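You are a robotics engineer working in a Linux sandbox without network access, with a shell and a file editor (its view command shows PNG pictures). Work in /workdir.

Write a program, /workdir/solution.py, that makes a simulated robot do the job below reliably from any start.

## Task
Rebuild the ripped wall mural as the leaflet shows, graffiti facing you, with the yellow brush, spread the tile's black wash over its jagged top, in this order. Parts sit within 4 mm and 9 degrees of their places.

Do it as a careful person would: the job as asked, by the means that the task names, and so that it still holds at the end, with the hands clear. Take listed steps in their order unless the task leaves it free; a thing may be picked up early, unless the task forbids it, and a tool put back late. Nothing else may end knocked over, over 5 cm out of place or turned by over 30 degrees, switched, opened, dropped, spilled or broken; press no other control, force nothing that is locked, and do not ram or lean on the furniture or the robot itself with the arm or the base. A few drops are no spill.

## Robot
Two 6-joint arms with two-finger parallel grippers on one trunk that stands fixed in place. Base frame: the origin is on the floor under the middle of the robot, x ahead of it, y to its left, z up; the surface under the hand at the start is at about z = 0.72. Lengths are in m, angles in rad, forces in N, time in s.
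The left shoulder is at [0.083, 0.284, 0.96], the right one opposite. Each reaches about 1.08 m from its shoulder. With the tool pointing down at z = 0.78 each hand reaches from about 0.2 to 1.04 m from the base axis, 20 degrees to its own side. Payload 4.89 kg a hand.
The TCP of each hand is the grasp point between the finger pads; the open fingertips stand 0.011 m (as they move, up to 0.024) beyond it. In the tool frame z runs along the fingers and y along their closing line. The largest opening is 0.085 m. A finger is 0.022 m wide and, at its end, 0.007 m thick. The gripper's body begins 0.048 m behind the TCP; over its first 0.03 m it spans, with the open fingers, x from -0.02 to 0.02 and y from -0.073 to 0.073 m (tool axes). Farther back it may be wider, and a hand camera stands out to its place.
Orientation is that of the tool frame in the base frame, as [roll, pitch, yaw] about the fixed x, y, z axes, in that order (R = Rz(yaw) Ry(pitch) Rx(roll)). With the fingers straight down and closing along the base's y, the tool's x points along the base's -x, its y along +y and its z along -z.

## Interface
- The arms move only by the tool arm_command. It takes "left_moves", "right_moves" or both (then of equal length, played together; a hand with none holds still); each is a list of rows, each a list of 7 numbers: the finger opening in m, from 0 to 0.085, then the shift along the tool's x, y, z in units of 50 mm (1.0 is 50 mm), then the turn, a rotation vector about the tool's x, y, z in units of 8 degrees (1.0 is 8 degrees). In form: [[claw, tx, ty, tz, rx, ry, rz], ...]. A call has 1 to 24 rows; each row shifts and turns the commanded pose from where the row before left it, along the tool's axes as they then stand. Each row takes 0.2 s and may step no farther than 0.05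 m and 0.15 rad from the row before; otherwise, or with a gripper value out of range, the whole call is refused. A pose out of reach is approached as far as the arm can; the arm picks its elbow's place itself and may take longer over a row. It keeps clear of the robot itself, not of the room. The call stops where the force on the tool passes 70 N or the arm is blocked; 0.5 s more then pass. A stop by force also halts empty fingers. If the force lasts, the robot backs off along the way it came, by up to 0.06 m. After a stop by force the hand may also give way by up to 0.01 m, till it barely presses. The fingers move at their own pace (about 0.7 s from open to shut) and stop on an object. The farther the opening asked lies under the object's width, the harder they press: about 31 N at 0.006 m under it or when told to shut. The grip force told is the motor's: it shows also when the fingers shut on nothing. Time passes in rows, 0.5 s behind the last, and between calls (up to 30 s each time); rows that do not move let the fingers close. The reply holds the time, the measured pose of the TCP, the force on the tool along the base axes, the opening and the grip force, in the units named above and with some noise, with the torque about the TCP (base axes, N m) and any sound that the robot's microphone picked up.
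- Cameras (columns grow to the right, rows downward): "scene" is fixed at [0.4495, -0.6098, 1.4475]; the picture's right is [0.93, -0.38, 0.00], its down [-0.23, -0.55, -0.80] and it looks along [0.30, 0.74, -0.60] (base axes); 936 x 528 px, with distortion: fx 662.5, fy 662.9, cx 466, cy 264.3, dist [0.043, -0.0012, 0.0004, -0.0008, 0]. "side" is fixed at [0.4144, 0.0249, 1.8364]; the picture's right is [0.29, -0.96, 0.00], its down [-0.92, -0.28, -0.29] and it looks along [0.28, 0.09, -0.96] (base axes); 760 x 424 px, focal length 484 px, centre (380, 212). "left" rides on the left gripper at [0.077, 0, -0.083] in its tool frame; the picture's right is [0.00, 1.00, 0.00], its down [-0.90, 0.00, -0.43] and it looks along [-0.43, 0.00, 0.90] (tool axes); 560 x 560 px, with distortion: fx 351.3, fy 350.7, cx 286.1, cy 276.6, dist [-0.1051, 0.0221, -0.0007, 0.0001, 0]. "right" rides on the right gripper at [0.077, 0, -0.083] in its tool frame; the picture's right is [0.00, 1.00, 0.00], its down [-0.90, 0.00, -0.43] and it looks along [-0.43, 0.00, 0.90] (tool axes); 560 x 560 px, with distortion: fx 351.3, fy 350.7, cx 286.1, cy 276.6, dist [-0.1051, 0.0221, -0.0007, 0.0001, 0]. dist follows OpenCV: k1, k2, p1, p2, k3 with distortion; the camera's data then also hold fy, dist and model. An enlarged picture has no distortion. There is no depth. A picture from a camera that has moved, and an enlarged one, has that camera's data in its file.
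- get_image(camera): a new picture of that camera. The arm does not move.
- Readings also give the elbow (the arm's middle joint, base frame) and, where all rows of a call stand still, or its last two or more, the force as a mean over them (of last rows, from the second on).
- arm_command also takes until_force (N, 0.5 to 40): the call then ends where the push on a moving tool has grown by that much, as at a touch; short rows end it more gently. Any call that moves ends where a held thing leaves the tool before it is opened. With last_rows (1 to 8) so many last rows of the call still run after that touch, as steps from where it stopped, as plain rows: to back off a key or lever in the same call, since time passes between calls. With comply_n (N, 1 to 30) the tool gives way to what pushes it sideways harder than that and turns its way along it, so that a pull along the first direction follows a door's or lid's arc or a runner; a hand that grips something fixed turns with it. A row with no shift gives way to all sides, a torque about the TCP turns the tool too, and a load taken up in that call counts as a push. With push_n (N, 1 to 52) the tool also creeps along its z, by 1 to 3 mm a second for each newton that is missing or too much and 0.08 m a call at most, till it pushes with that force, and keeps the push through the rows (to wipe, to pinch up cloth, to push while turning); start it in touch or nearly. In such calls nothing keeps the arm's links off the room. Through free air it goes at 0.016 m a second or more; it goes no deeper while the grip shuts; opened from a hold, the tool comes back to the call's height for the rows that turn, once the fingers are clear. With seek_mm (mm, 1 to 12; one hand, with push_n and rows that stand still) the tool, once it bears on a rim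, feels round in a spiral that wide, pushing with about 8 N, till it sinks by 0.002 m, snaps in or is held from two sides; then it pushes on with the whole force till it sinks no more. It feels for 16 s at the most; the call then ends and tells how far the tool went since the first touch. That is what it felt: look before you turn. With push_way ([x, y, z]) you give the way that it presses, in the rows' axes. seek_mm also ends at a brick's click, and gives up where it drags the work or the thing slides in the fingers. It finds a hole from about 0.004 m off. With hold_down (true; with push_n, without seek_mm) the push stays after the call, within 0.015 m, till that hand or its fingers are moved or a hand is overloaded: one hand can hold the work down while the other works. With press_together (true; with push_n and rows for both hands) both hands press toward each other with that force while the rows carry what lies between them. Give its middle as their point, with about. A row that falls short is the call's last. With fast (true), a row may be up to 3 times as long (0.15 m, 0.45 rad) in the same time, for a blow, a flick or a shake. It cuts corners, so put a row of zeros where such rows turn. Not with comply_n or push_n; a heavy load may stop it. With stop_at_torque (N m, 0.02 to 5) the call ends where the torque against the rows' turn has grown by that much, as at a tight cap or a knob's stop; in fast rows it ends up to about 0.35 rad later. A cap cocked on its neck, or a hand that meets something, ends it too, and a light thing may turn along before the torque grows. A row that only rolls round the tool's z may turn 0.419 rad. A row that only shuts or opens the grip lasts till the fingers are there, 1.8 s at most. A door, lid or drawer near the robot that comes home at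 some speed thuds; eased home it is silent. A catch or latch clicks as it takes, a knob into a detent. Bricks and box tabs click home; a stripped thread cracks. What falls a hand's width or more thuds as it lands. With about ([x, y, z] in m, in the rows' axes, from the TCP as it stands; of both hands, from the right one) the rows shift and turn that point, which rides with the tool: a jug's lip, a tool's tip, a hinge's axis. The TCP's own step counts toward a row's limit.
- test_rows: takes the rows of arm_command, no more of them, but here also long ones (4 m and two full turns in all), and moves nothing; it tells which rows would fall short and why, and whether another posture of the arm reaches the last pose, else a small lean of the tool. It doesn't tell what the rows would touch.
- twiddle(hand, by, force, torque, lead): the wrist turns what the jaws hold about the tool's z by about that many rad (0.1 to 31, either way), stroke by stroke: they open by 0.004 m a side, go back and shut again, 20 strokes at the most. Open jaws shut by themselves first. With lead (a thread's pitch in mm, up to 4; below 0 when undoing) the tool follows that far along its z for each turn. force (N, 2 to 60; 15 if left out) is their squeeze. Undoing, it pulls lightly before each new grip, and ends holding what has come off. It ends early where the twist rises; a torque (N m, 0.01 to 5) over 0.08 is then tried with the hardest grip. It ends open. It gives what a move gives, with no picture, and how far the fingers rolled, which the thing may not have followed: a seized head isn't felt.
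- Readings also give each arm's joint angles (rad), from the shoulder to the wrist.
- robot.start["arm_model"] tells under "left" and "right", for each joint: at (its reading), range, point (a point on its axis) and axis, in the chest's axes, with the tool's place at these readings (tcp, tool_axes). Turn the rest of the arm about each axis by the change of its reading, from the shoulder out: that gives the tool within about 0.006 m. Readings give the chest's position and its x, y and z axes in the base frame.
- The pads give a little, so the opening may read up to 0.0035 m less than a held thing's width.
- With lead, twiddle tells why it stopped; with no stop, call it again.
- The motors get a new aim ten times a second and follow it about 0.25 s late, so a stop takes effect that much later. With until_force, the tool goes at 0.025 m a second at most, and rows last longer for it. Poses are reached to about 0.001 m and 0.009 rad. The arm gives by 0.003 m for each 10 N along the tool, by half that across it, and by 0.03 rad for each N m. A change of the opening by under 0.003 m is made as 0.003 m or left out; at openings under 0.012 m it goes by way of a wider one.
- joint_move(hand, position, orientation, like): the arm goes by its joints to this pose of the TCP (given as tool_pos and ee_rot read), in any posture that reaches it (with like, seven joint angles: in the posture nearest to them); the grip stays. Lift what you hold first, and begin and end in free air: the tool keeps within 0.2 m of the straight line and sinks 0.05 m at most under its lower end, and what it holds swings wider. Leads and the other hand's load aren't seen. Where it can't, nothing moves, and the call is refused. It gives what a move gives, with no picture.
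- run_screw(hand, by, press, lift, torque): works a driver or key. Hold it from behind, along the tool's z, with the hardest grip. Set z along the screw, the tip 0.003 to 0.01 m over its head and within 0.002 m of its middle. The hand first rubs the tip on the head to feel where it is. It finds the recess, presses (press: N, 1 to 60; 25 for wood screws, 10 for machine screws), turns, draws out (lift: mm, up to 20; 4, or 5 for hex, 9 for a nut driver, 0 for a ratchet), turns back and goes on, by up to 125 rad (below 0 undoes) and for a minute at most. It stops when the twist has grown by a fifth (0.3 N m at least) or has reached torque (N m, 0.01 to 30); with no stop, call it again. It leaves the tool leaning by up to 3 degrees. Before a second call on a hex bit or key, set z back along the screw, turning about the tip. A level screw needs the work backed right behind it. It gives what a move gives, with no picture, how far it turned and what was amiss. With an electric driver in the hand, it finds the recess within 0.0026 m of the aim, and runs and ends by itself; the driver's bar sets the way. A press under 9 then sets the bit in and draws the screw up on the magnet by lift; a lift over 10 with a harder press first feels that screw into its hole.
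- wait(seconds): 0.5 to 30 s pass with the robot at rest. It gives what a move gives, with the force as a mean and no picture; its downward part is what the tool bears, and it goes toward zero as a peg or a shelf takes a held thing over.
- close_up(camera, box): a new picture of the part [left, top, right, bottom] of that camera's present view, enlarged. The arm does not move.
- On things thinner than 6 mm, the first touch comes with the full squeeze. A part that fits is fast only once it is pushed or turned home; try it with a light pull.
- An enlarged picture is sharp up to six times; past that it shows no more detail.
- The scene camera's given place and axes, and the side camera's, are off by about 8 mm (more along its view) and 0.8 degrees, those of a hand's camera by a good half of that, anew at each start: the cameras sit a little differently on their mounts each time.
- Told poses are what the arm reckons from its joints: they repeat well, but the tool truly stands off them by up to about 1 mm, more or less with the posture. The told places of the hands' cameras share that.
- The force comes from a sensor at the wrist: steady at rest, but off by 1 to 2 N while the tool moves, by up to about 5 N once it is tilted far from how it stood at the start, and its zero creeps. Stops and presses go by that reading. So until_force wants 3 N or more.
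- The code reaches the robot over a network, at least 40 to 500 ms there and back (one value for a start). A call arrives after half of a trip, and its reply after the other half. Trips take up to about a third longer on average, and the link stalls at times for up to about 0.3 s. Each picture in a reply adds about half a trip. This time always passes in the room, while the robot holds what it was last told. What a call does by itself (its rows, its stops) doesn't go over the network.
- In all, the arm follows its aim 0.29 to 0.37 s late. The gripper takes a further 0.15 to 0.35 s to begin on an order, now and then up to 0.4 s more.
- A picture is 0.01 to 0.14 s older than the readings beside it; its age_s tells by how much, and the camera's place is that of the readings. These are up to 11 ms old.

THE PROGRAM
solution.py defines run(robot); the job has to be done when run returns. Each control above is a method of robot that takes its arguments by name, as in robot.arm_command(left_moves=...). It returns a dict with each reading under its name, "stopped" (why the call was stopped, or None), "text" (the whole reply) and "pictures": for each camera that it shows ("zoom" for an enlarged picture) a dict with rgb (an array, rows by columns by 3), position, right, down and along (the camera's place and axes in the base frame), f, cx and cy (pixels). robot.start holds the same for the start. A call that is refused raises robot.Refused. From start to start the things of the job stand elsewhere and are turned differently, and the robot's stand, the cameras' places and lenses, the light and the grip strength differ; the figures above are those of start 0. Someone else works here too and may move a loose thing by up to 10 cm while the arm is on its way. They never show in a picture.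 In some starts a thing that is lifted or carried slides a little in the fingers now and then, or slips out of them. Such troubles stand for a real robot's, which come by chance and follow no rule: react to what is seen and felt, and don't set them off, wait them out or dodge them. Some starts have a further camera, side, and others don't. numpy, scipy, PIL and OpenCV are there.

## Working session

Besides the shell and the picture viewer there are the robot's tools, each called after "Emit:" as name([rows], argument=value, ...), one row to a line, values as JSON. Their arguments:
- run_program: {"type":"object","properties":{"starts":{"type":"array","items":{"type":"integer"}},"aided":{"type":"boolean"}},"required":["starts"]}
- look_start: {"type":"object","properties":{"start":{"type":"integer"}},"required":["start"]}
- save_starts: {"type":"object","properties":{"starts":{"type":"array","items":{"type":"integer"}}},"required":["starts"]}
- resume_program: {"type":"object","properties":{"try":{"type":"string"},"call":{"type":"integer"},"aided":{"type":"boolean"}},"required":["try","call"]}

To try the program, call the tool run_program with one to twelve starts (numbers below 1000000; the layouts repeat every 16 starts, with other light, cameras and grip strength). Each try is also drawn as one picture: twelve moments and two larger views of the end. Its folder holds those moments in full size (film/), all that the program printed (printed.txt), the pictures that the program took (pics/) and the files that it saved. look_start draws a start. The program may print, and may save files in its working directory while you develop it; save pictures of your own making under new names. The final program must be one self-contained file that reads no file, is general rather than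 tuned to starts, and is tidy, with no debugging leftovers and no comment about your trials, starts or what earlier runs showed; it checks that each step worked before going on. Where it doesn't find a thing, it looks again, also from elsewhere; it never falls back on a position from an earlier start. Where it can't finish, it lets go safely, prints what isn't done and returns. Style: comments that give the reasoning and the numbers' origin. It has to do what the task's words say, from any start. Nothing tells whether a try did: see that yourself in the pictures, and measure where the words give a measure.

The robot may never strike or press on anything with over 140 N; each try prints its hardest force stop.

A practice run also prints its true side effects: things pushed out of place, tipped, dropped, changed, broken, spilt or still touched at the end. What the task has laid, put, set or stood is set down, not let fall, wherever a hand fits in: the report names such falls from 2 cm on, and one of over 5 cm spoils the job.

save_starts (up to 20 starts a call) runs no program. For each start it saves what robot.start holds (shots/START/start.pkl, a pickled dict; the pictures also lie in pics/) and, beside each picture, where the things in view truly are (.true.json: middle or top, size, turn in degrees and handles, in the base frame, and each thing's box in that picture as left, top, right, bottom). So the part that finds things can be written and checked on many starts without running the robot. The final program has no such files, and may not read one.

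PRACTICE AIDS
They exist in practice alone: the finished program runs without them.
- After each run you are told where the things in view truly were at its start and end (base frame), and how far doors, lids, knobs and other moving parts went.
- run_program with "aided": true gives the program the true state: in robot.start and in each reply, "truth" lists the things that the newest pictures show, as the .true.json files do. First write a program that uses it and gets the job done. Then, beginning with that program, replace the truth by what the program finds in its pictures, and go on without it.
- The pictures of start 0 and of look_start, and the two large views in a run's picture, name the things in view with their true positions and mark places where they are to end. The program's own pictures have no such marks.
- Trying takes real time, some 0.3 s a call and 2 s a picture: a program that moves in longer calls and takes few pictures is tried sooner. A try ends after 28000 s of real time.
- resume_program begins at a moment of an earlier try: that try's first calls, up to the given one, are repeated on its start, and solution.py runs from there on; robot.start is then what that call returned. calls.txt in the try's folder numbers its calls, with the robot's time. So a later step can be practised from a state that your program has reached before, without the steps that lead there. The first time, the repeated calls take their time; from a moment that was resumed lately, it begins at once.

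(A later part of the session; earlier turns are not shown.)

```bash
cd /workdir && cat dev/p1_geo.py dev/p2_kit.py dev/p3_view.py
```

```text
"""Rebuild the ripped mural on its four rods, then brush the black wash over its jagged top."""
from collections import Counter, namedtuple
from contextlib import contextmanager, suppress
from itertools import compress, islice, product

import cv2
import numpy as np
from scipy.optimize import least_squares
from scipy.spatial import ConvexHull
from scipy.spatial.transform import Rotation

MM = 0.001
DEG = np.pi / 180
UP = np.array([0.0, 0.0, 1.0])


# ---------------------------------------------------------------- frames and boxes

class Trouble(Exception):
    """A step did not work; the caller may try it another way."""


def frame(turn=(0, 0, 0), at=(0, 0, 0)):
    """4 x 4 pose from a rotation (vector or matrix) and a position."""
    pose = np.eye(4)
    pose[:3, :3] = turn if np.ndim(turn) == 2 else cv2.Rodrigues(np.array(turn, float))[0]
    pose[:3, 3] = at
    return pose


def flat(x, y, z, yaw):
    return frame((0, 0, yaw), (x, y, z))


def moved(pose, by):
    """The pose (or poses) shifted along the base axes."""
    pose = pose.copy()
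    pose[..., :3, 3] += by
    return pose


def apply(pose, points):
    return np.asarray(points) @ pose[:3, :3].T + pose[:3, 3]


def heading(pose):
    return np.arctan2(pose[1, 0], pose[0, 0])


def rotvec(matrix):
    return Rotation.from_matrix(matrix).as_rotvec()


def angle(pose):
    return norm(rotvec(pose[:3, :3]))


def wrap(turn):
    return (turn + np.pi) % (2 * np.pi) - np.pi


inv = np.linalg.inv
norm = np.linalg.norm
DOWN = frame((0, np.pi, 0))  # fingers down, closing along y, camera towards the robot

Box = namedtuple('Box', 'pose half')


def span_box(pose, xs, ys, zs):
    spans = np.array([xs, ys, zs], float)
    return Box(pose @ frame(at=spans.mean(1)), np.abs(spans[:, 1] - spans[:, 0]) / 2)


def corners(box):
    return apply(box.pose, np.array(list(product((-1, 1), repeat=3))) * box.half)


def bounds(poses, halves):
    """Lowest and highest base coordinates of boxes."""
    extent = (np.abs(poses[..., :3, :3]) @ halves[..., None])[..., 0]
    return poses[..., :3, 3] - extent, poses[..., :3, 3] + extent


FAR = 0.03  # gaps wider than this need not be told apart


def box_gaps(poses, halves, obstacles):
    """Smallest gap to the obstacles for each of N sets of K boxes (poses: N x K x 4 x 4).

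    The gap of two boxes is their widest parting along the 15 separating axes: never more than
    their true distance, and negative where they overlap."""
    gaps = np.full(len(poses), FAR)
    if not len(poses) or not obstacles:
        return gaps
    (low, high), (lows, highs) = bounds(poses, halves), bounds(*map(np.array, zip(*obstacles)))
    about = ((lows < high.max((0, 1)) + FAR) & (highs > low.min((0, 1)) - FAR)).all(1)
    for box in compress(obstacles, about):
        local = (poses[..., :3, 3] - box.pose[:3, 3]) @ box.pose[:3, :3]
        near = norm(np.maximum(np.abs(local) - box.half, 0), axis=-1) - norm(halves, axis=-1) < FAR
        n, k = np.nonzero(near)
        if not len(n):
            continue
        own = poses[n, k, :3, :3].transpose(0, 2, 1) @ box.pose[:3, :3]
        other = np.broadcast_to(np.eye(3), own.shape)
        axes = np.concatenate([own, other, np.cross(own[:, :, None], other[:, None]).reshape(-1, 9, 3)], 1)
        length = norm(axes, axis=-1)
        parting = (np.abs(axes @ local[n, k, :, None])[..., 0] - np.abs(axes) @ box.half
                   - (np.abs(axes @ own.transpose(0, 2, 1)) @ halves[k, :, None])[..., 0])
        np.minimum.at(gaps, n, np.where(length > 0.01, parting / np.maximum(length, 0.01), -1).max(1))
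    return gaps


def blend(a, b, turns=0, least=1):
    """Poses on the straight way from a to b, without a. The tool's lean from the vertical and its
    yaw change evenly; turns (-1, 0, 1) chooses the way round."""
    ends = []
    for pose in (a, b):
        axis = np.cross(-UP, pose[:3, 2])
        lean = axis / max(norm(axis), 1e-12) * np.arctan2(norm(axis), -pose[2, 2])
        ends.append(np.r_[pose[:3, 3], lean, heading(frame(-lean) @ pose @ DOWN)])
    change = ends[1] - ends[0]
    change[6] = wrap(change[6]) + 2 * np.pi * turns
    # 0.14 rad a row stays under the interface's 0.15.
    n = int(np.ceil(max(norm(change[:3]) / 0.02, (norm(change[3:6]) + abs(change[6])) / 0.14, least)))
    return np.array([frame(v[3:6], v[:3]) @ frame((0, 0, v[6])) @ DOWN
                     for v in ends[0] + np.outer(np.arange(1, n + 1) / n, change)])


# ---------------------------------------------------------------- the kit
# Shapes are measured in enlarged pictures of the kit, in mm. Plate and pieces share one convention:
# x runs along the wall to the viewer's right, y away from the viewer, z up.

TABLE = 0.72
TABLE_BOX = span_box(np.eye(4), (0.4, 2), (-2, 2), (0, TABLE))
PLATE_SIZE = np.array([234, 88, 20]) * MM  # its frame lies in the middle of its top
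SCREWS = np.array([(x, y, 0.5) for x in (-103, 103) for y in (-30, 30)]) * MM
RODS = np.array([(-63, 0, 100), (-21, 0, 105), (21, 0, 102), (63, 0, 119.5)]) * MM  # their tips
THICK = 34 * MM
HOLE = 2.6 * MM  # radius

# The finished wall from the front, in cells of 4 mm; the bottom row lies on the plate.
MURAL = """
 .........................
 ...............+#+#+......
 .....##+....#++##++#+.......
 ....+#+#++###.+#+++.#........
 ...#+#++#++++#+++++++#........
 ...#.+##+.+..+#++.+#+#+.......
 ...++#+#+++#+++#+#+##+#...........
 ...#+++#+###+++#+##.#+++..............
 ...++.++#+##+##+##..+#+#...............
 ...+#..##.#++.##+#+++##+.......+.....+.
 ....#.+#.+#+...++.####+.......++.+..++..
 ....+#+.+#++......+##+#+......+..+++PPP.
 .....+#+++++.......+++++.........PPPPPPP
 RRRRRR.....yyyyy.......yyyyyy...PPPPPPPP
 RRRRRRRR..YYYYYYYYY#YYYYYYYYYy.PPPPPPPPP
 R+.R+.RRRyYYYYYY#YY##YY#YYYYYY.PPPP+PPPP
 R.....+RRYYYYYYY#y#yy#y#YYYYYY+PPPP..PPP
 R.....+RRYYYYYYY#yyyyyy#YYYYYY+PP+....+P
 R+...+RRRYYYYY#yyyy++yyyy#YYYYyPPP...PPP
 RRR.+RRRRyYYYYYyyy#OO#yy+YYYYYyPPP.+.PPP
 RRRRRRRRRyYYYYY+y+OOOOyy#YYYYY+PPPPPPPPP
 RRRRRRRR+.YYYy+yy+OOOOyyy#YYYy.PPPPPPPPP
 RRRRRRR+BB+yYYY#yy#OO#yy#YYYYGy++PPPPPPP
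 RRRRRR+BBBBBBB+#yyyyyyyyGGGGGGGGG++PPPP+
BBRRRRBBBBBBBBBB#+#yyyy#y#GGGGGGGGGGGGGGGG
BBBBBBBBBBBBBBBBBB#y#+yGGGGGGGGGG..GGGGGGG
BBBB+BB+BB+BBBBBBBB#GG#GGGGGGGG++..++GGGGG
BBBB.BB.BB.BBBBBBBBBBGGGGGGGGG+..YY..GGGGG
BBB+..+.++.+BBBBBBBBBGGGGGGGGGG+.YY.GGGGGG
BBB.........BBBBBBBBBGGGGGGGGGGG....GGGGGG
BBB+........BBBBBBBBBGGGGGGGGGG+.++.GGGGGG
BBBBBBBBBBBBBBBBBBBBBBGGGGGGGGGGGGGGGGGGGG
BBBBBBBBBBBBBBBBBBBBBBGGGGGGGGGGGGGGGGGGGG
""".strip('\n').split('\n')
# Brightness, warmth and tint (see CHANNELS) of each paint, less those of bare plaster.
PAINTS = {'.': (0, 0, 0), '+': (-0.4, 0, 0), '#': (-0.8, 0, 0), 'R': (-0.6, 1.1, -1.1), 'B': (-0.4, -1.5, -0.1),
          'G': (-0.7, -0.3, 1.4), 'Y': (-0.2, 1.3, 1.1), 'y': (-0.1, 0.5, 0.6), 'P': (-0.4, -0.5, -1.5),
          'O': (-0.5, 1.5, 0.4)}

# Points on a top face's rim, the rim's direction and outward normal there, and how far each is trusted.
Outline = namedtuple('Outline', 'points tangents normals weights')


def trace(ring, up=UP, weights=1.0, step=2.5 * MM):
    """Outline of a closed line that has the face on its left, seen from `up`; one weight for each side."""
    rows = []
    for a, b, weight in zip(ring, np.roll(ring, -1, 0), np.broadcast_to(weights, len(ring))):
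        n, normal = max(1, round(norm(b - a) / step)), np.cross(b - a, up)
        rows += [(a + (b - a) * (i + 0.5) / n, (b - a) / norm(b - a), normal / norm(normal), weight) for i in range(n)]
    return Outline(*map(np.array, zip(*rows)))


def joined(outlines):
    return Outline(*map(np.concatenate, zip(*outlines)))


def oblong(length, width):
    ring = np.array([(-1, -1, 0), (1, -1, 0), (1, 1, 0), (-1, 1, 0)]) * (length / 2, width / 2, 0)
    return trace(ring, step=length / 30)


class Thing:
    """A loose thing, with the corners of the box around it in its own frame and its rim as seen from above."""

    def __init__(self, name, low, high, rim):
        self.name, self.low, self.high, self.rim = name, np.array(low) * MM, np.array(high) * MM, rim
        self.middle, self.size = (self.low + self.high) / 2, self.high - self.low

    def box(self, pose):
        return Box(pose @ frame(at=self.middle), self.size / 2)

    def outline(self, up=UP):
        return self.rim


TILE = Thing('tile', (-48, -48, -8), (48, 48, 0), oblong(96 * MM, 96 * MM))
# The brush's x runs along it to the bristles. Its ends count most, as they alone place it lengthwise.
BRUSH_SIDE = np.c_[(-95, -60, -12, 34, 71, 78, 88, 95), (3.6, 5, 6.4, 6.2, 8, 8, 5, 1.5), np.zeros(8)] * MM
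BRUSH = Thing('brush', (-95, -8, -8), (95, 8, 8), trace(np.r_[BRUSH_SIDE * (1, -1, 1), BRUSH_SIDE[::-1]],
                                                        weights=[1, 1, 1, 1, 1, 2, 2, 4, 2, 2, 1, 1, 1, 1, 1, 4]))
ON_REST = TABLE + 24 * MM  # its height on its rest
# The brush's rest in the frame of the brush that lies on it: a board and four posts.
REST = [span_box(np.eye(4), *np.array(spans) * MM) for spans in [((-69.5, 50.5), (-22, 22), (-24, -18))] + [
    ((x - 6, x + 6), (8 * side, 22 * side), (-24, 0)) for x in (-59.5, 40.5) for side in (-1, 1)]]
REST_RIM = joined([trace(corners(box)[[1, 5, 7, 3]], weights=weight) for box, weight in zip(REST, (0.5, 1, 1, 1, 1))])


class Piece(Thing):
    """A slab of wall. Its frame lies at its foot, midway between its holes and between its faces."""

    def __init__(self, name, seat, holes, shape, drilled_through=True):
        shape = np.insert(np.array(shape, float), 1, 0, axis=1)  # anticlockwise from the front
        half = np.array([0, THICK / 2 / MM, 0])
        super().__init__(name, shape.min(0) - half, shape.max(0) + half, trace(shape * MM, (0, -1, 0), step=0.5 * MM))
        self.shape, self.holes, self.drilled_through = shape * MM, np.array(holes) * MM, drilled_through
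        self.long = self.size[0] > 0.07  # more than the open fingers span with room to spare
        self.seat = frame(at=np.array([seat[0], 0, seat[1]]) * MM)
        cells = [(np.array([4 * c - 82, 0, 4 * r + 2]) * MM - self.seat[:3, 3], PAINTS[paint])
                 for r, row in enumerate(MURAL[::-1]) for c, paint in enumerate(row) if paint != ' ']
        contour = np.float32(self.shape[:, ::2] / MM)
        cells = [(at - (0, THICK / 2, 0), paint) for at, paint in cells
                 if cv2.pointPolygonTest(contour, tuple(at[::2] / MM), True) > 1.5]
        self.cells, self.paints = map(np.array, zip(*cells))
        # It may lie on either face, or stand on any side of its hull that has its middle above it.
        self.rests = [frame((a, 0, 0), (0, 0, THICK / 2)) for a in (-np.pi / 2, np.pi / 2)]
        hull = self.shape[ConvexHull(self.shape[:, ::2]).vertices]
        for a, b in zip(hull, np.roll(hull, -1, 0)):
            turn = frame((0, np.arctan2(b[2] - a[2], b[0] - a[0]), 0))
            a, middle, b = apply(turn, [a, self.middle, b])
            if a[0] + 2 * MM < middle[0] < b[0] - 2 * MM:
                self.rests.append(moved(turn, -UP * a[2]))
        self.rests.sort(key=lambda rest: -rest[2, 2])  # upright first

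    def foot(self, pose):
        """The height of its lowest corner."""
        return apply(pose, self.shape)[:, 2].min() - abs(pose[2, 1]) * THICK / 2

    def level_at(self, x, side=1):
        """Height of the top (side 1) or of the underside (side -1) at x."""
        points = self.rim.points[self.rim.normals[:, 2] * side > 0.45]
        return np.interp(x, *points[np.argsort(points[:, 0]), ::2].T)

    def outline(self, up=UP):
        """The rim of whichever side is on top when `up`, in the piece's frame, points upward."""
        half = np.array([0, THICK / 2, 0])
        if abs(up[1]) > 0.7:
            return trace((self.shape + half * np.sign(up[1]))[::-1 if up[1] > 0 else 1], up)
        sides = np.roll(self.shape, -1, 0) - self.shape
        sides /= norm(sides, axis=1)[:, None]
        on_top = np.cross(sides, (0, -1, 0)) @ up > 0.55 * norm(up[::2])
        first = np.argmax(on_top & ~np.roll(on_top, 1))
        index = (first + np.arange(on_top.sum() + 1)) % len(sides)
        # A rounded end draws no sharp line, so an end counts by the angle of its corner.
        start, end = (norm(np.cross(sides[i], sides[i - 1])) ** 4 for i in index[[0, -1]])
        ridge, ones = self.shape[index], np.ones(len(index) - 1)
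        parts = [trace(np.r_[ridge + half, ridge[::-1] - half], up, np.r_[ones, end, ones, start])]
        if up[2] < -0.7 or up[2] > 0.7 and self.drilled_through:
            side, angles = np.sign(up[2]), np.linspace(2 * np.pi, 0, 12, endpoint=False)
            for x in self.holes:  # black on white: the surest edges of all
                xs = x + HOLE * np.cos(angles)
                parts.append(trace(np.c_[xs, side * HOLE * np.sin(angles), self.level_at(xs, side)], up, 2.0))
        return joined(parts)


# In the leaflet's order: name, place on the plate (x, z), holes (x), corners of the front face (x, z).
PIECES = [
    Piece('blue piece', (-42, 0), (-21, 21),
          [(-44, 0), (47, 0), (41, 21), (35.6, 42), (19, 45), (0, 37), (-23, 44.5), (-41.3, 37.5)]),
    Piece('green piece', (42, 0), (-21, 21),
          [(-37, 0), (43, 0), (41, 37.5), (17.5, 45.3), (0, 36.7), (-28, 46.7), (-47.6, 42)]),
    Piece('red piece', (-63, 38), (0,), [(-19.5, 0), (-2, 6), (18.5, 0), (14.9, 41.7), (-18, 41.7)]),
    Piece('purple piece', (63, 38), (0,), [(-20, 0), (-3, 7), (20.5, 0), (17.8, 41.7), (-15.6, 41.7)]),
    Piece('yellow piece', (0, 38), (-21, 21),
          [(-44, 0), (-22, 6.5), (-6, 4), (14, 8.5), (41.5, 0), (46.6, 41.7), (-47.7, 41.7)]),
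    Piece('small piece', (63, 80), (0,), [(-19, 0), (17.5, 0), (15.1, 18.5), (5, 24.5), (-7, 24.5), (-19.2, 30.5)]),
    Piece('jagged top', (-21, 80), (-42, 0, 42),
          [(-58.5, 0), (62.3, 0), (62, 25), (59, 38), (35, 51), (-17, 52), (-28, 56), (-40, 52), (-58.7, 52)],
          drilled_through=False),
]


# ---------------------------------------------------------------- pictures

# The hand camera's axes (right, down, along) and place in the tool frame, as the interface gives them.
MOUNT = frame(np.array([[0, 1, 0], [-0.9029, 0, -0.4299], [-0.4299, 0, 0.9029]]).T, (0.077, 0, -0.083))
# Light multiplies colours, so they are kept as logarithms: brightness, warmth (red over blue), and tint
# (green over both others), which hardly changes between lamp light and daylight.
CHANNELS = np.array([[1 / 3, 1, -1], [1 / 3, 0, 2], [1 / 3, -1, -1]], np.float32)


class View:
    """An enlarged (hence undistorted) picture from a hand camera."""

    def __init__(self, picture, hand):
        self.f = picture['f']
        # The interface counts pixels from the picture's corner, arrays from the first pixel's middle.
        self.centre = np.array([picture['cx'], picture['cy']]) - 0.5
        axes = np.array([picture[k] for k in ('right', 'down', 'along')]).T
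        self.told = frame(Rotation.from_matrix(axes).as_matrix(), picture['position'])
        self.hand = hand
        # Blur and an offset of 6 grey levels keep the grain of dark parts down.
        self.image = np.log(blur(np.asarray(picture['rgb'], np.float32), 1) + 6) @ CHANNELS
        hidden = np.zeros(self.image.shape[:2], np.uint8)
        for box in finger_boxes(hand.width):
            cv2.fillConvexPoly(hidden, self.hull(Box(hand.pose @ box.pose, box.half)), 1)
        self.image[hidden > 0] = np.nan

    @property
    def pose(self):
        return self.told @ self.hand.mount_error

    @property
    def eye(self):
        return self.pose[:3, 3]

    def project(self, points):
        local = apply(inv(self.pose), points)
        return local[..., :2] / np.maximum(local[..., 2:], 0.01) * self.f + self.centre

    def hull(self, box):
        return cv2.convexHull(self.project(corners(box)).round().astype(np.int32))

    def at_height(self, pixels, z):
        plane = (np.asarray(pixels, float) - self.centre) / self.f
        rays = np.concatenate([plane, np.ones_like(plane[..., :1])], -1) @ self.pose[:3, :3].T
        return self.eye + rays * (z - self.eye[2]) / rays[..., 2:]

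    def sample(self, points, image=None):
        """The picture's values at a 2-d array of points; NaN outside it and behind the fingers."""
        pixels = self.project(points).astype(np.float32)
        return cv2.remap(self.image if image is None else image, pixels, None, cv2.INTER_LINEAR,
                         borderMode=cv2.BORDER_CONSTANT, borderValue=(np.nan,) * 3)


def blur(image, sigma):
    return cv2.GaussianBlur(image, (0, 0), sigma)


def grid(xs, ys, z):
    """Points on a level plane, as an array of rows (y) by columns (x)."""
    x, y = np.meshgrid(xs, ys)
    return np.stack([x, y, np.broadcast_to(z, x.shape)], -1)


def edge_strength(step, shaded=False):
    """0 to 1 for the change of colour (last axis) across 2 mm, going outward from a top face.

    Unless the hand shades them, tops catch the light and are brighter than what lies around, so a step the
    other way counts little. Shadows' soft rims stay under 0.1, tops' edges reach 0.3 to 1."""
    light, warmth, tint = np.moveaxis(step, -1, 0)
    size = np.maximum(-light, (1 if shaded else 0.4) * light) ** 2 + (warmth ** 2 + tint ** 2) / 4
    return size / (size + 0.15 ** 2)


CELL = 2 * MM


def edge_maps(views, xs, ys, z, turns, least=1):
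    """How well each cell of a level grid shows an edge that faces each of these ways: the mean of the views
    that see it, counted as no fewer than `least`. They agree only on edges that truly lie at this height."""
    facing, count = np.zeros((len(turns), len(ys), len(xs)), np.float32), np.zeros((len(ys), len(xs)), np.float32)
    for view in views:
        plan = view.sample(grid(xs, ys, z), blur(view.image, 0.4 * CELL * view.f / (view.eye[2] - z)))
        seen = np.isfinite(blur(plan[..., 0], 0.5))
        dx, dy = (cv2.Sobel(plan, -1, *way)[seen] / 5 for way in ((1, 0), (0, 1)))
        count += seen
        for edges, turn in zip(facing, np.float32(turns)):
            edges[seen] += edge_strength(dx * np.cos(turn) + dy * np.sin(turn))
    return facing / np.maximum(count, least)


def rectangles(views, area, size, z, play=2 * MM):
    """Level rectangles of this size (give or take `play` at each end) and height, the clearest first,
    as (score, pose). The area is ((x from, x to), (y from, y to))."""
    xs, ys = (np.arange(a, b, CELL) for a, b in area)
    quarter = 12 * max(1, round(size[0] / 0.09))  # turns tried in a quarter circle: the ends move 5 mm each time
    turns = np.arange(4 * quarter) * np.pi / 2 / quarter
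    facing, scores = edge_maps(views, xs, ys, z, turns), []
    for i in range(2 * quarter):
        sides = []
        for k in range(4):
            edge, normal = facing[(i + quarter * k) % len(turns)], turns[i] + k * np.pi / 2
            out, along = np.array([np.cos(normal), np.sin(normal)]), np.array([-np.sin(normal), np.cos(normal)])
            line = sum(shifted(edge, along * t * size[1 - k % 2] / CELL) for t in np.linspace(-0.4, 0.4, 7)) / 7
            slack = np.linspace(-1, 1, 3) * CELL / 2 if k % 2 else np.linspace(-play, play, 5)
            sides.append(np.max([shifted(line, out * (size[k % 2] / 2 + s) / CELL) for s in slack], 0))
        scores.append(np.prod(sides, 0) ** 0.25)  # all four sides have to be there
    return peaks(scores, xs, ys, z, turns)


def peaks(scores, xs, ys, z, turns):
    """The best places in a stack of maps, one for each turn, as (score, pose)."""
    best, which = np.max(scores, 0), np.argmax(scores, 0)
    places = np.argwhere((best == cv2.dilate(best, np.ones((11, 11), np.uint8))) & (best > 0.2))
    return sorted(((best[r, c], flat(xs[c], ys[r], z, turns[which[r, c]])) for r, c in places), key=lambda f: -f[0])


def shifted(image, by):
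    return cv2.warpAffine(image, np.array([[1, 0, -by[0]], [0, 1, -by[1]]]), image.shape[1::-1])


# Ways in which a thing may be off, each as shift and turn; a turn of 1 rad is weighed like a shift of 20 mm.
ALONG, ABOUT = np.eye(6)[:3], np.eye(6)[3:] / 0.02
ON_A_LEVEL, ANY_WAY = np.array([ALONG[0], ALONG[1], ABOUT[2]]), np.r_[ALONG, ABOUT]


def settle(views, outline, pose, reaches=(6, 3, 1.5, 1.5), ways=ON_A_LEVEL, shaded=False):
    """Move an outline in the given ways till it lies on the edges in the views, seeking them within
    each of the reaches (mm) in turn.

    Returns the pose and, from 0 to 1, how much of the outline has an edge under it."""
    views = [v for v in views if np.isfinite(v.sample(apply(pose, outline.points)[None])).mean() > 0.3]
    if not views:
        return pose, 0.0
    for reach in reaches:
        points = apply(pose, outline.points)
        tangents, normals = outline.tangents @ pose[:3, :3].T, outline.normals @ pose[:3, :3].T
        across = np.arange(-reach - 0.5, reach + 0.6, 0.25) * MM
        colours = np.array([v.sample(points[:, None] + normals[:, None] * across[:, None]) for v in views])
        steps, across = colours[:, :, 4:] - colours[:, :, :-4], across[2:-2]
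        # Of the steps along each line, prefer the sharp and the near.
        strength = edge_strength(1.5 * np.nan_to_num(steps), shaded)
        pull = strength ** 2 * np.sqrt(norm(np.nan_to_num(steps), axis=-1)) * np.exp(-(across / (reach * MM)) ** 2)
        pick = pull.argmax(-1)
        offset = across[pick].ravel()
        strength = np.take_along_axis(strength, pick[..., None], -1).ravel()
        trust = (np.isfinite(steps[:, :, np.abs(across) <= MM]).all((2, 3)) * outline.weights).ravel()
        # A camera sees an edge move only across the plane through the edge and itself.
        planes = np.cross(tangents, points - np.array([v.eye for v in views])[:, None])
        planes /= (planes * normals).sum(-1, keepdims=True)
        centre = points.mean(0)
        rows = np.concatenate([planes, np.cross(points - centre, planes)], -1).reshape(-1, 6) @ ways.T
        change = np.zeros(len(ways))
        for _ in range(4):
            weight = strength * trust / (1 + ((offset - rows @ change) / (0.4 * reach * MM)) ** 2)
            change = np.linalg.solve(rows.T @ (rows * weight[:, None]) + 0.3 * np.eye(len(ways)),
                                     rows.T @ (weight * offset))
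        twist = change @ ways
        pose = frame(twist[3:], centre + twist[:3]) @ frame(at=-centre) @ pose
    near = np.exp(-((offset - rows @ change) / (1.2 * MM)) ** 2)
    return pose, float((strength * trust) @ near / max(trust.sum(), outline.weights.sum() / 3))


def likeness(view, piece, pose):
    """How well the view shows this piece's share of the mural where the pose puts it: a correlation, which
    is blind to the light's strength and colour. None if the face is out of sight or seen too flat."""
    cells = apply(pose, piece.cells)
    sight = view.eye - cells.mean(0)
    if -sight @ pose[:3, 1] < 0.2 * norm(sight):
        return None
    spread = np.array([(x, 0, z) for x in (-1.3, 0, 1.3) for z in (-1.3, 0, 1.3)]) * MM @ pose[:3, :3].T
    seen = view.sample(cells[:, None] + spread).mean(1)
    known = np.isfinite(seen[:, 0])
    if known.mean() < 0.8:
        return None
    a, b = (v[known] - v[known].mean(0) for v in (seen, piece.paints))
    return float((a * b).sum() / (norm(a) * norm(b) + 1e-9))


def screws_in(view, base, reach):
    """(number, pixel) of the plate's screws that show within `reach` of where they are expected."""
    step = 0.25 * MM
    span = np.arange(-reach - 8 * MM, reach + 8 * MM, step)
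    radius = np.hypot(*np.meshgrid(*[np.arange(-30, 31) * step] * 2))
    head, ring = (m.astype(np.float32) / m.sum() for m in (radius < 3.5 * MM, (radius > 5 * MM) & (radius < 7.5 * MM)))
    found = []
    for i, screw in enumerate(apply(base, SCREWS)):
        points = screw + grid(span, span, 0)
        warmth = view.sample(points)[..., 1]
        # Steel is grey and the wood around it warm: their warmth differs by 0.4 and more.
        around = cv2.filter2D(np.nan_to_num(warmth), -1, ring)
        contrast = (around - cv2.filter2D(np.nan_to_num(warmth, nan=3), -1, head))[30:-30, 30:-30]
        r, c = np.unravel_index(contrast.argmax(), contrast.shape)
        drop = around[r + 30, c + 30] - warmth[r:r + 61, c:c + 61]
        if contrast[r, c] < 0.2 or not np.isfinite(drop).all():
            continue
        grey = np.clip(drop / contrast[r, c] * 2 - 0.5, 0, 1)
        inside = grey * (radius < 5.5 * MM)
        if 0.75 < inside.sum() * step ** 2 / (np.pi * (4 * MM) ** 2) < 1.25 and grey[radius > 5.5 * MM].mean() < 0.06:
            found.append((i, view.project(np.tensordot(inside, points[r:r + 61, c:c + 61], 2) / inside.sum())))
    return found


def adjust(base, sightings, hands):
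    """Fit the plate's place and each camera's seat on its mount to the screws seen: (view, number, pixel).

    The interface puts a camera within about 5 mm and half a degree of its told place; that holds the fit
    where the views don't. A screw is placed to about 0.3 mm, the arm's own error included."""
    def misfit(x):
        for hand, error in zip(hands, x[3:].reshape(-1, 6)):
            hand.mount_error = frame(error[3:] * 0.5 * DEG, error[:3] * 5 * MM)
        screws = apply(base @ flat(*x[:2] * MM, 0, x[2] * DEG), SCREWS)
        off = np.array([v.at_height(pixel, screws[i, 2]) - screws[i] for v, i, pixel in sightings])
        return np.r_[off[:, :2].ravel() / (0.3 * MM), x[3:]]

    fit = least_squares(misfit, np.zeros(3 + 6 * len(hands)), loss='soft_l1', f_scale=2)
    typical = np.median(np.abs(misfit(fit.x)[:2 * len(sightings)])) * 0.3 * MM
    return base @ flat(*fit.x[:2] * MM, 0, fit.x[2] * DEG), typical
```

```bash
cd /workdir && cat dev/p4_hand.py dev/p5_find.py
```

```text
# ---------------------------------------------------------------- arms

ROOM = 18 * MM  # the fingers come down this much wider than what they take
SAFE_HEIGHT = 1.0  # with the TCP here, whatever is held clears the rods and the wall


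def finger_reach(opening):
    """How far the fingertips stand beyond the TCP: the fingers swing on 57 mm links, which takes
    them from the given 11 mm (open) to 24 mm (shut)."""
    return 11 * MM + 57 * MM * (np.sqrt(1 - (opening / 2 / (57 * MM) - 0.093) ** 2) - 0.758)


def finger_boxes(opening):
    """The fingers, their links and the palm in the tool frame: sizes from the interface, and from pictures
    of the gripper where it gives none."""
    tip, y = finger_reach(opening), opening / 2
    spans = [((-0.020, 0.020), (-0.073, 0.073), (-0.078, -0.048))]
    for side in (-1, 1):
        spans += [((-0.011, 0.011), (side * y, side * (y + 0.011)), (tip - 0.038, tip)),
                  ((-0.018, 0.018), (side * y, side * (y + 0.033)), (-0.048, tip - 0.036))]
    return [span_box(np.eye(4), *span) for span in spans]


WRIST_BOXES = [span_box(np.eye(4), *span) for span in (
    ((-0.048, 0.048), (-0.048, 0.048), (-0.190, -0.078)),  # the gripper's body
    ((0.057, 0.099), (-0.020, 0.020), (-0.125, -0.073)),  # the camera
    ((0.040, 0.085), (-0.012, 0.012), (-0.160, -0.110)))]  # its bracket


class Hand:
    """One arm: what it reaches, how it moves and what its camera sees."""

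    SLACK = 5 * MM  # reach kept in hand, so that the elbow never locks straight
    ROLL = 2.98  # the last joint ends at 3.054 rad

    def __init__(self, robot, side):
        self.robot, self.side = robot, side
        self.mount_error = np.eye(4)
        self.opening = 0.085
        self.load = None  # Box in the tool frame
        self.note(robot.start)
        self.aim = self.pose
        self.lens = robot.start['pictures'][side]
        # Link lengths from the arm's model. Shoulder, elbow and first wrist joint turn in one upright
        # plane; the wrist centre lies a fixed way beside it.
        model = robot.start['arm_model'][side]
        points = np.array(model['point']) + robot.start['chest position']
        across, link = np.array(model['axis'][1]), np.array(model['axis'][5])
        self.root = points[0]
        wrist = points[5] + link * (link @ (points[6] - points[5]))
        self.beside = (wrist - self.root) @ across
        self.link = norm(wrist - points[5])
        self.tool_length = norm(np.array(model['tcp']) + robot.start['chest position'] - wrist)
        self.span = sum(norm(np.cross(points[j] - points[i], across)) for i, j in ((1, 3), (3, 4)))

    def call(self, control, **arguments):
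        try:
            return getattr(self.robot, control)(**arguments)
        except self.robot.Refused as refusal:
            raise Trouble(f'{control} was refused: {refusal}') from refusal

    def note(self, reply):
        self.reply = reply
        turn = Rotation.from_euler('xyz', reply[self.side + '_ee_rot']).as_matrix()
        self.pose = frame(turn, reply[self.side + '_tool_pos'])
        self.width = reply[self.side + '_gripper_width']
        self.squeeze = reply[self.side + '_grip_force']
        self.force = np.array(reply[self.side + '_contact_force'])

    # -- reach and clearance

    def posture(self, poses):
        """For N tool poses: spare reach, the last joint's angle, and the frames (x ahead, y across)
        of the forearm's end and of the wrist centre."""
        z = poses[:, :3, 2]
        wrist = poses[:, :3, 3] - self.tool_length * z
        out = wrist - self.root
        bearing = (np.arctan2(out[:, 1], out[:, 0])
                   - np.arcsin(np.clip(self.beside / norm(out[:, :2], axis=1), -1, 1)))
        across = np.stack([-np.sin(bearing), np.cos(bearing), 0 * bearing], 1)
        link = np.cross(z, across)
        sine = norm(link, axis=1)
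        link /= np.maximum(sine, 1e-9)[:, None]
        forearm = wrist - self.link * link - self.beside * across
        # A tool within 25 degrees of the wrist's axis is next to the singular posture.
        slack = np.where(sine > 0.42, self.span - norm(forearm - self.root, axis=1), -1)
        roll = np.arctan2((poses[:, :3, 1] * link).sum(1), -(poses[:, :3, 0] * link).sum(1))
        frames = np.tile(np.eye(4), (len(poses), 2, 1, 1))
        frames[:, :, :3, :3] = np.stack([link, across, np.cross(link, across)], 2)[:, None]
        frames[:, 0, :3, 3], frames[:, 1, :3, 3] = forearm, wrist
        return slack, roll, frames

    def reaches(self, poses):
        slack, roll, _ = self.posture(poses)
        return (slack >= self.SLACK) & (np.abs(roll) <= self.ROLL)

    def clearance(self, poses, obstacles, opening, load=None):
        parts = finger_boxes(opening) + WRIST_BOXES + ([load] if load else [])
        joints = self.posture(poses)[2]
        joints[:, 1, :3, 3] -= joints[:, 1, :3, 0] * self.link / 2
        placed = np.concatenate([poses[:, None] @ np.array([b.pose for b in parts]), joints], 1)
        halves = [b.half for b in parts] + [(0.045, 0.058, 0.045), (0.105, 0.06, 0.06)]  # wrist housings
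        return box_gaps(placed, np.array(halves), obstacles)

    def pulled_in(self, poses):
        """The poses, each drawn towards the shoulder as far as it lies out of reach."""
        for _ in range(4):
            lack = np.clip(self.SLACK - self.posture(poses)[0], 0, 0.05)
            inward = (self.root - poses[:, :3, 3]) * (1, 1, 0)
            poses = moved(poses, inward * (1.1 * lack / norm(inward, axis=1))[:, None])
        return poses

    def route(self, start, goal, obstacles, opening, load=None):
        """The lowest way from start to goal that keeps the arm and its load clear, or None."""
        ends, obstacles = np.array([start, goal]), obstacles + [TABLE_BOX]
        tight = self.clearance(ends, obstacles, opening, load) - MM
        level = ends[:, 2, 3].max()
        for back, rise, turns in product((0, 0.12), (None, 0, 0.05, 0.1, 0.16), (0, -1, 1)):
            a, b = (moved(p, UP * (0 if rise is None else level + rise - p[2, 3])) for p in ends)
            middle = blend(a, b, turns, least=20 if back else 1)
            middle[:, 0, 3] -= back * np.sin(np.arange(1, len(middle) + 1) / len(middle) * np.pi)
            way = self.pulled_in(np.concatenate([[start], blend(start, a), middle, blend(b, goal)]))
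            slack, roll, _ = self.posture(way)
            if slack.min() < 0 or np.abs(np.unwrap(roll)).max() > self.ROLL + 0.05:
                continue
            # 14 mm covers the corners that the arm cuts. Only right above a tight start or goal is less allowed.
            aside = norm(way[:, None, :2, 3] - ends[:, :2, 3], axis=2)
            needed = np.minimum(14 * MM, (tight + 0.3 * aside).min(1))
            if (self.clearance(way, obstacles, opening, load) >= needed).all():
                return way[1:]
        return None

    # -- motion

    def play(self, poses, **options):
        """Run through the poses, one a row; True if nothing stopped the arm.

        The arm drops steps under half a millimetre or a quarter degree but remembers them, so rows
        are counted from the pose last asked for, not from the one measured."""
        for first in range(0, len(poses), 24):
            rows, before = [], self.aim
            for pose in poses[first:first + 24]:
                step, before = inv(before) @ pose, pose
                rows.append([float(v) for v in (self.opening, *step[:3, 3] / 0.05,
                                                *rotvec(step[:3, :3]) / (8 * DEG))])
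            self.note(self.call('arm_command', **{self.side + '_moves': rows}, **options))
            # Poses are reached to about 1 mm. Farther off than twice that, the arm is still swinging out.
            if not (self.reply['stopped'] or options) and norm((before - self.pose)[:3, 3]) > 2 * MM:
                self.note(self.call('wait', seconds=1))
            # The arm follows about two rows late. Rows that don't turn leave the attitude aimed at as it
            # was, however a load bends the wrist.
            off, turning = inv(before) @ self.pose, np.abs(rows)[:, 4:].max() > 1e-6
            askew = turning and angle(off) > 0.025 + angle(step) / 4
            if self.reply['stopped'] or askew or norm(off[:3, 3]) > 8 * MM + norm(step[:3, 3]) / 4:
                self.aim = self.pose if askew else frame(before[:3, :3], self.pose[:3, 3])
                return False
            self.aim = before
        return True

    def travel(self, goal, obstacles):
        """Go to the goal by a clear way; False if there is none."""
        # In free air the tool is within 0.009 rad of its aim; twice that means that a stop has moved the aim.
        astray = angle(inv(self.aim) @ self.pose) > 0.018
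        self.aim = self.pose if astray else frame(self.aim[:3, :3], self.pose[:3, 3])
        way = self.route(self.aim, goal, obstacles, max(self.opening, self.width), self.load)
        if way is None:
            return False
        # Keep of the finely checked way only as many poses as the rows' limits need.
        kept = [self.aim]
        for pose, following in zip(way, way[1:]):
            step = inv(kept[-1]) @ following
            if norm(step[:3, 3]) > 0.042 or angle(step) > 0.145:
                kept.append(pose)
        if not self.play(kept[1:] + [way[-1]] * 3):  # two still rows let it settle
            raise Trouble(f'the {self.side} hand was stopped on its way')
        return True

    def slide(self, by, step=0.015, **options):
        """Move straight, without turning, to where the tool is now plus `by`."""
        n = int(np.ceil(max(norm(by) / step, 1e-9)))
        self.aim = frame(self.aim[:3, :3], self.pose[:3, 3])
        return self.play([moved(self.aim, np.multiply(by, i / n)) for i in range(1, n + 1)], **options)

    def slide_to(self, pose, step=0.015, **options):
        return self.slide(pose[:3, 3] - self.pose[:3, 3], step, **options)

    def rise(self, by):
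        """Move straight up, giving way towards the shoulder where the reach ends."""
        self.aim = frame(self.aim[:3, :3], self.pose[:3, 3])
        return self.play(self.pulled_in(blend(self.aim, moved(self.aim, UP * by))))

    def grip(self, opening):
        self.opening = opening
        self.play([self.aim])

    def holds(self):
        """Whether the fingers press on something that keeps them from closing as far as they were told.
        Idle fingers read under 1 N, the lightest grip 5 N."""
        return self.width > self.opening + 1.5 * MM and self.squeeze > 2

    def close_on(self, width):
        """Plaster breaks under the full grip, so close in the smallest steps that the gripper makes, till it holds."""
        while not self.holds() and self.opening > width - 9 * MM:
            self.grip(min(self.opening - 3.2 * MM, width + 3 * MM))

    def release(self):
        self.grip(self.width + ROOM)
        self.load = None

    # -- looking

    def look(self, target, size):
        """A close-up that takes in `size` metres around the target, as far as the camera's field allows."""
        local = apply(inv(self.pose @ MOUNT @ self.mount_error), target)
        plane = local[:2] / local[2]
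        k1, k2 = self.lens.get('dist', (0, 0))[:2]
        pixel = (plane * (1 + k1 * (plane @ plane) + k2 * (plane @ plane) ** 2) * self.lens['f']
                 + (self.lens['cx'], self.lens['cy']))
        full = np.array(self.lens['rgb'].shape[1::-1])
        half = np.clip(size / 2 / local[2] * self.lens['f'], full.min() / 12, full.min() / 2)
        pixel = np.clip(pixel, half, full - half)
        reply = self.call('close_up', camera=self.side, box=[float(v) for v in (*pixel - half, *pixel + half)])
        return View(reply['pictures']['zoom'], self)

    def viewpoints(self, eye, targets, obstacles):
        """Tool poses that put the camera at `eye` with the targets in sight, the handiest first."""
        poses = moved(ATTITUDES, eye - ATTITUDES[:, :3, :3] @ MOUNT[:3, 3])
        local = (np.asarray(targets) - eye) @ (poses[:, :3, :3] @ MOUNT[:3, :3])
        x, y = (local[..., :2] / np.maximum(local[..., 2:], 1e-3)).transpose(2, 0, 1)
        # The field ends 0.75 focal lengths off its axis; the fingers come in from 0.12 below it.
        poses = poses[((np.abs(x) < 0.72) & (y > -0.72) & (y < 0.12)).all(1) & self.reaches(poses)]
        poses = poses[self.clearance(poses, obstacles, self.opening) > 15 * MM]
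        roll = self.posture(np.concatenate([[self.aim], poses]))[1]
        return poses[np.argsort(np.abs(roll[1:] - roll[0]) + 4 * np.arccos(np.clip(-poses[:, 2, 2], -1, 1)))]


# Attitudes tried for looking: every 15 degrees of yaw, upright or leaning in one of eight directions.
ATTITUDES = np.array([frame(lean * DEG * np.array([np.cos(way), np.sin(way), 0])) @ frame((0, 0, yaw)) @ DOWN
                      for yaw in np.arange(-180, 180, 15) * DEG for lean in (0, 10, 20, 30, 45)
                      for way in np.arange(8 if lean else 1) * np.pi / 4])


# ---------------------------------------------------------------- finding things

def guesses(views, piece, rests, area):
    """Poses in which the piece might stand or lie in the area, as (fit, pose), the best first."""
    found = []
    for rest in rests:
        outline = piece.outline(rest[2, :3])
        points = apply(rest, outline.points)
        size, middle = np.ptp(points, axis=0)[:2], (points.min(0) + points.max(0)) / 2 * (1, 1, 0)
        for _, spot in rectangles(views, area, size, TABLE + points[:, 2].mean())[:7]:
            for turn in np.arange(0, 360, 90 if np.ptp(size) < 8 * MM else 180) * DEG:
                pose = flat(*spot[:2, 3], TABLE, heading(spot) + turn) @ moved(rest, -middle)
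                found.append(settle(views, outline, pose)[::-1])
    return sorted((f for f in found if f[0] > 0.45), key=lambda f: -f[0])


def leanings(piece):
    """Every way in which the piece may lean, with its middle over the origin and its lowest corner at height 0.
    From one to the next its corners rise or sink by about 10 mm."""
    for pitch in np.linspace(-np.pi / 2, np.pi / 2, 19 if piece.long else 9):
        for roll in np.linspace(0, 2 * np.pi, max(1, round(18 * np.cos(pitch))), endpoint=False):
            pose = frame((0, pitch, 0)) @ frame((roll, 0, 0)) @ frame(at=-piece.middle)
            yield moved(pose, -UP * piece.foot(pose))


def leaning_guess(views, piece, centre, reach, obstacles):
    """The best (fit, pose) within reach of the centre for a piece that may lean any way, with its foot on the
    table or on the plate. Each leaning outline is slid through a stack of edge maps, at every yaw."""
    layer, ways, rim = 6 * MM, np.arange(16) * np.pi / 8, round(0.07 / CELL)
    xs, ys = (c + CELL * np.arange(-round(reach / CELL) - rim, round(reach / CELL) + rim) for c in centre[:2])
    stack = [[cv2.dilate(edges, np.ones((2, 2))) for edges in edge_maps(views, xs, ys, TABLE + layer * i, ways, 3)]
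             for i in range(28)]
    yaws, n, found = np.linspace(0, 2 * np.pi, 60 if piece.long else 24, endpoint=False), len(xs) - 2 * rim, []
    for lean, floor in product(leanings(piece), (0, PLATE_SIZE[2])):
        outline = piece.outline(lean[2, :3])
        points, normals = apply(lean, outline.points), outline.normals @ lean[:3, :3].T
        facing = np.arctan2(normals[:, 1], normals[:, 0])
        outer = np.flatnonzero(outline.weights < 2)
        quarter = np.round((facing[outer] - facing[outer[len(outer) // 8]]) / (np.pi / 2)) % 4
        sides = [side[np.linspace(0, len(side) - 1, 7).astype(int)[1:-1]]
                 for side in (outer[quarter == k] for k in range(4)) if len(side)]
        levels, scores = np.round((points[:, 2] + floor) / layer).astype(int), []
        for yaw in yaws:
            columns, rows = np.round(apply(flat(0, 0, 0, yaw), points)[:, :2] / CELL).astype(int).T + rim
            way = np.round((facing + yaw) / ways[1]).astype(int) % len(ways)
            scores.append(np.prod([sum(stack[levels[i]][way[i]][rows[i]:rows[i] + n, columns[i]:columns[i] + n]
                                       for i in side) / len(side) for side in sides], 0) ** (1 / len(sides)))
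        found += [(score, spot @ lean) for score, spot in peaks(scores, xs[rim:], ys[rim:], TABLE + floor, yaws)[:8]]
    poses = np.array([pose for _, pose in sorted(found, key=lambda f: -f[0])]).reshape(-1, 4, 4)
    # Its box is up to 8 mm larger than the piece, and the search is coarse by as much again.
    free = box_gaps((poses @ frame(at=piece.middle))[:, None], piece.size[None] / 2, obstacles) > -0.016
    found = [settle(views, piece.outline(pose[2, :3]), pose, ways=ANY_WAY)[::-1] for pose in poses[free][:60]]
    return max(found, key=lambda f: f[0], default=(0, None))


def best_likeness(views, piece, pose):
    """The likeness in the view that shows it best. Each view gets its own last small fit."""
    outline = piece.outline(pose[2, :3])
    facing = [v for v in views if likeness(v, piece, pose) is not None]
    matches = [likeness(v, piece, settle([v], outline, pose, (2.5, 1.5))[0]) for v in facing]
    return max((m for m in matches if m is not None), default=0)


def shows_tile(view, pose):
    """Whether a dark pool lies here on a light ground. The two differ by more than 1 in brightness."""
    angles = np.arange(8) * np.pi / 4
    rings = np.array([10, 42])[:, None, None] * MM * np.c_[np.cos(angles), np.sin(angles), 0 * angles]
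    pool, ground = view.sample(apply(pose, rings))[..., 0]
    return (ground - pool > 0.6).sum() >= 5


def tile_in(views, area):
    for _, spot in rectangles(views, area, TILE.size[:2], TABLE + TILE.size[2])[:4]:
        pose, fit = settle(views, TILE.outline(), spot)
        if fit > 0.5 and any(shows_tile(v, pose) for v in views):
            return pose
    return None


def settle_brush(views, pose):
    """Its highlight, its shadow and its rest all draw edges alongside it, so the fit starts from several places."""
    starts = np.array([(0, 0, 0), (8, 0, 0), (-8, 0, 0), (0, 4, 0), (0, -4, 0), (0, 8, 0), (0, -8, 0)]) * MM
    return max((settle(views, BRUSH.outline(), pose @ frame(at=at), shaded=True) for at in starts), key=lambda f: f[1])


def brush_in(views, area):
    """Once dipped, the brush is blotched dark all over. So it is sought by its shape, as a long strip that
    differs from what lies on both its sides; yellow only speaks for it."""
    xs, ys = (np.arange(a, b, CELL) for a, b in area)
    turns, found = np.arange(0, 180, 5) * DEG, []
    for z in (ON_REST, TABLE + BRUSH.high[2]):
        plans = np.array([view.sample(grid(xs, ys, z), blur(view.image, 1.5)) for view in views])
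        plan = np.nansum(plans, 0) / np.maximum(np.isfinite(plans).sum(0), 1, dtype=np.float32)
        scores = []
        for along in np.c_[np.cos(turns), np.sin(turns)] * MM / CELL:
            strip = np.minimum(*(edge_strength(shifted(plan, (y * along[1], -y * along[0])) - plan, shaded=True)
                                 for y in (-11, 11)))
            scores.append(sum(shifted(strip, x * along) for x in range(-90, 91, 10)) / 19)
        for _, spot in peaks(scores, xs, ys, z, turns)[:3]:
            found += [settle_brush(views, spot @ frame((0, 0, turn))) for turn in (0, np.pi)]

    def yellowness(pose):  # the handle's tint is over 0.6, that of wood under 0.3
        handle = apply(pose, np.outer(np.arange(-90, 30, 5) * MM, (1, 0, 0)))[None]
        return max(np.mean(view.sample(handle)[..., 2] > 0.5) for view in views)

    return max((f for f in found if f[1] > 0.5), key=lambda f: f[1] + 0.2 * yellowness(f[0]), default=(None,))[0]


def find_again(views, thing, pose, near=False):
    """The thing's pose if it still is about where it was, else None. The hand shades what it is near to."""
    found, fit = settle(views, thing.outline(pose[2, :3]), pose, (4, 2, 1.5, 1.5), shaded=near or thing is BRUSH)
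    if thing is TILE:
        return found if fit > 0.5 and any(shows_tile(view, found) for view in views) else None
    # A thing's own rim fits by about 0.8; a rim that merely crosses other edges by 0.5 at most.
    return found if fit > 0.6 else None


def bristles_end(view, tool, tip):
    """A point on the camera's ray through the end of the held brush, which should be near `tip`; or None."""
    side = tool[:3, 1]
    outward = np.cross(side, tip - view.eye) / norm(tip - view.eye)
    line = tip + np.outer(np.arange(-30, 25, 0.25) * MM, outward)
    light = view.sample(line[:, None] + np.outer(np.array([-12, 12, -2, -1, 0, 1, 2]) * MM, side))[..., 0]
    dark = light[:, :2].min(1) - light[:, 2:].min(1) > 0.35  # against what lies beside the 16 mm wide tuft
    runs = np.flatnonzero(np.diff(np.r_[0, dark, 0])).reshape(-1, 2)
    start, end = max(runs, key=np.ptp, default=(0, 0))
    return line[end] if end - start > 30 and end < len(line) else None


def leaflet(x, ys):
    """The room taken by a leaflet that stands at x: it leans back by 36 degrees and is 0.33 m long."""
    return span_box(frame((0, 36 * DEG, 0), (x, 0, TABLE)), (0, 0.1), ys, (0, 0.33))


def unseen_clutter(base, front):
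    """What to keep out of till the table has been looked over: a layer as high as the things on it,
    the leaflet behind the plate, and a wall beyond the work's left end."""
    return [span_box(np.eye(4), (front, 2), (-2, 2), (TABLE, TABLE + 0.075)), leaflet(base[0, 3] + 0.05, (-2, 2)),
            span_box(np.eye(4), (0, 2), (base[1, 3] + 0.55, 2), (0, 2))]


def bare_table(view):
    """Mask of the picture's bare table: its largest smooth patch, as every thing has an edge all round.
    Table and soft shadows change by under 0.01 a millimetre."""
    scale = view.f / (view.eye[2] - TABLE) * MM
    soft = blur(view.image, scale)
    slope = sum((cv2.Sobel(soft, -1, *way) * scale / 8) ** 2 @ np.float32([1, 0.5, 0.5]) for way in ((1, 0), (0, 1)))
    smooth = cv2.morphologyEx(np.uint8(slope < 0.02 ** 2), cv2.MORPH_OPEN, np.ones((5, 5), np.uint8))
    _, labels, stats, _ = cv2.connectedComponentsWithStats(smooth, connectivity=4)
    largest = np.uint8(labels == 1 + np.argmax(np.r_[stats[1:, cv2.CC_STAT_AREA], 0]))
    # Growing it by 3 mm gives back the rims that the blur took, and closes over crumbs.
    return cv2.dilate(largest, cv2.getStructuringElement(cv2.MORPH_ELLIPSE, (2 * round(3 * scale) + 1,) * 2))


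def clutter(views, known, base):
    """Boxes for all that hides the table and is not one of the known boxes.

    A point is free if some camera sees bare table through it. What is left counts up to a height of 75 mm;
    but a long stretch behind the plate may be the leaflet. Returns the boxes and the table's near edge."""
    cell = 0.01
    xs, ys = np.arange(0.45, base[0, 3] + 0.36, cell), base[1, 3] + np.arange(-0.65, 0.65, cell)
    levels = np.arange(5, 70, 12) * MM
    bare, hidden, seen = (np.zeros((len(levels), len(ys), len(xs)), bool) for _ in range(3))
    for view in views:
        covered = np.zeros(view.image.shape[:2], np.uint8)
        for box in known:
            cv2.fillConvexPoly(covered, view.hull(Box(box.pose, box.half + 6 * MM)), 1)
        masks = np.float32(np.dstack([bare_table(view), covered, view.image[..., 0]]))
        for i, level in enumerate(levels):
            table, cover, brightness = view.sample(grid(xs, ys, TABLE + level), masks).transpose(2, 0, 1)
            bare[i] |= table > 0.5
            seen[i] |= np.isfinite(brightness)
            hidden[i] |= np.isfinite(brightness) & (cover < 0.5)
    taken = ~bare & (hidden | ~seen)
    taken[0] = cv2.morphologyEx(np.uint8(taken[0]), cv2.MORPH_OPEN, np.ones((2, 2), np.uint8), anchor=(0, 0))
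    # A patch that lies wholly within 30 mm of a known thing is that thing's shadow.
    count, labels = cv2.connectedComponents(np.uint8(taken[0]))
    floor = moved(np.tile(np.eye(4), (labels.size, 1, 1, 1)), grid(xs, ys, TABLE).reshape(-1, 1, 3))
    apart = box_gaps(floor, np.zeros((1, 3)), known).reshape(labels.shape) >= FAR
    taken[0] &= np.bincount(labels[apart], minlength=count)[labels] > 0
    height = np.r_[0, levels + 10 * MM][np.cumprod(taken, 0).sum(0)]
    # The table stands in a corner: where it ends on the left, or was last seen, a wall may rise.
    left = ys[bare[0].sum(1) > 5].max(initial=base[1, 3] + 0.3)
    front = xs[bare[0].sum(0) > 25].min(initial=base[0, 3] - 0.2)
    boxes = [span_box(np.eye(4), (0, 2), (left, left + 0.2), (0, 2))]
    height[:, xs < front + 0.02] = 0  # the floor, seen past the table's edge
    for y, strip in zip(ys[ys < left], height):
        changes = np.flatnonzero(np.diff(np.r_[0, strip > 0, 0]))
        across = y - cell / 2, y + cell / 2
        for a, b in changes.reshape(-1, 2):
            near, far = xs[a] - cell / 2, xs[b - 1] + cell / 2
            foot = max(near, base[0, 3] + 0.05)
            if b == len(xs) or far > foot + 0.09:
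                boxes.append(leaflet(foot, across))
                near += 0.055 * (near == foot)  # from there on the leaflet leans over the box
            boxes.append(span_box(np.eye(4), (near, far), across, (TABLE, TABLE + strip[a:b].max())))
    return boxes, front
```

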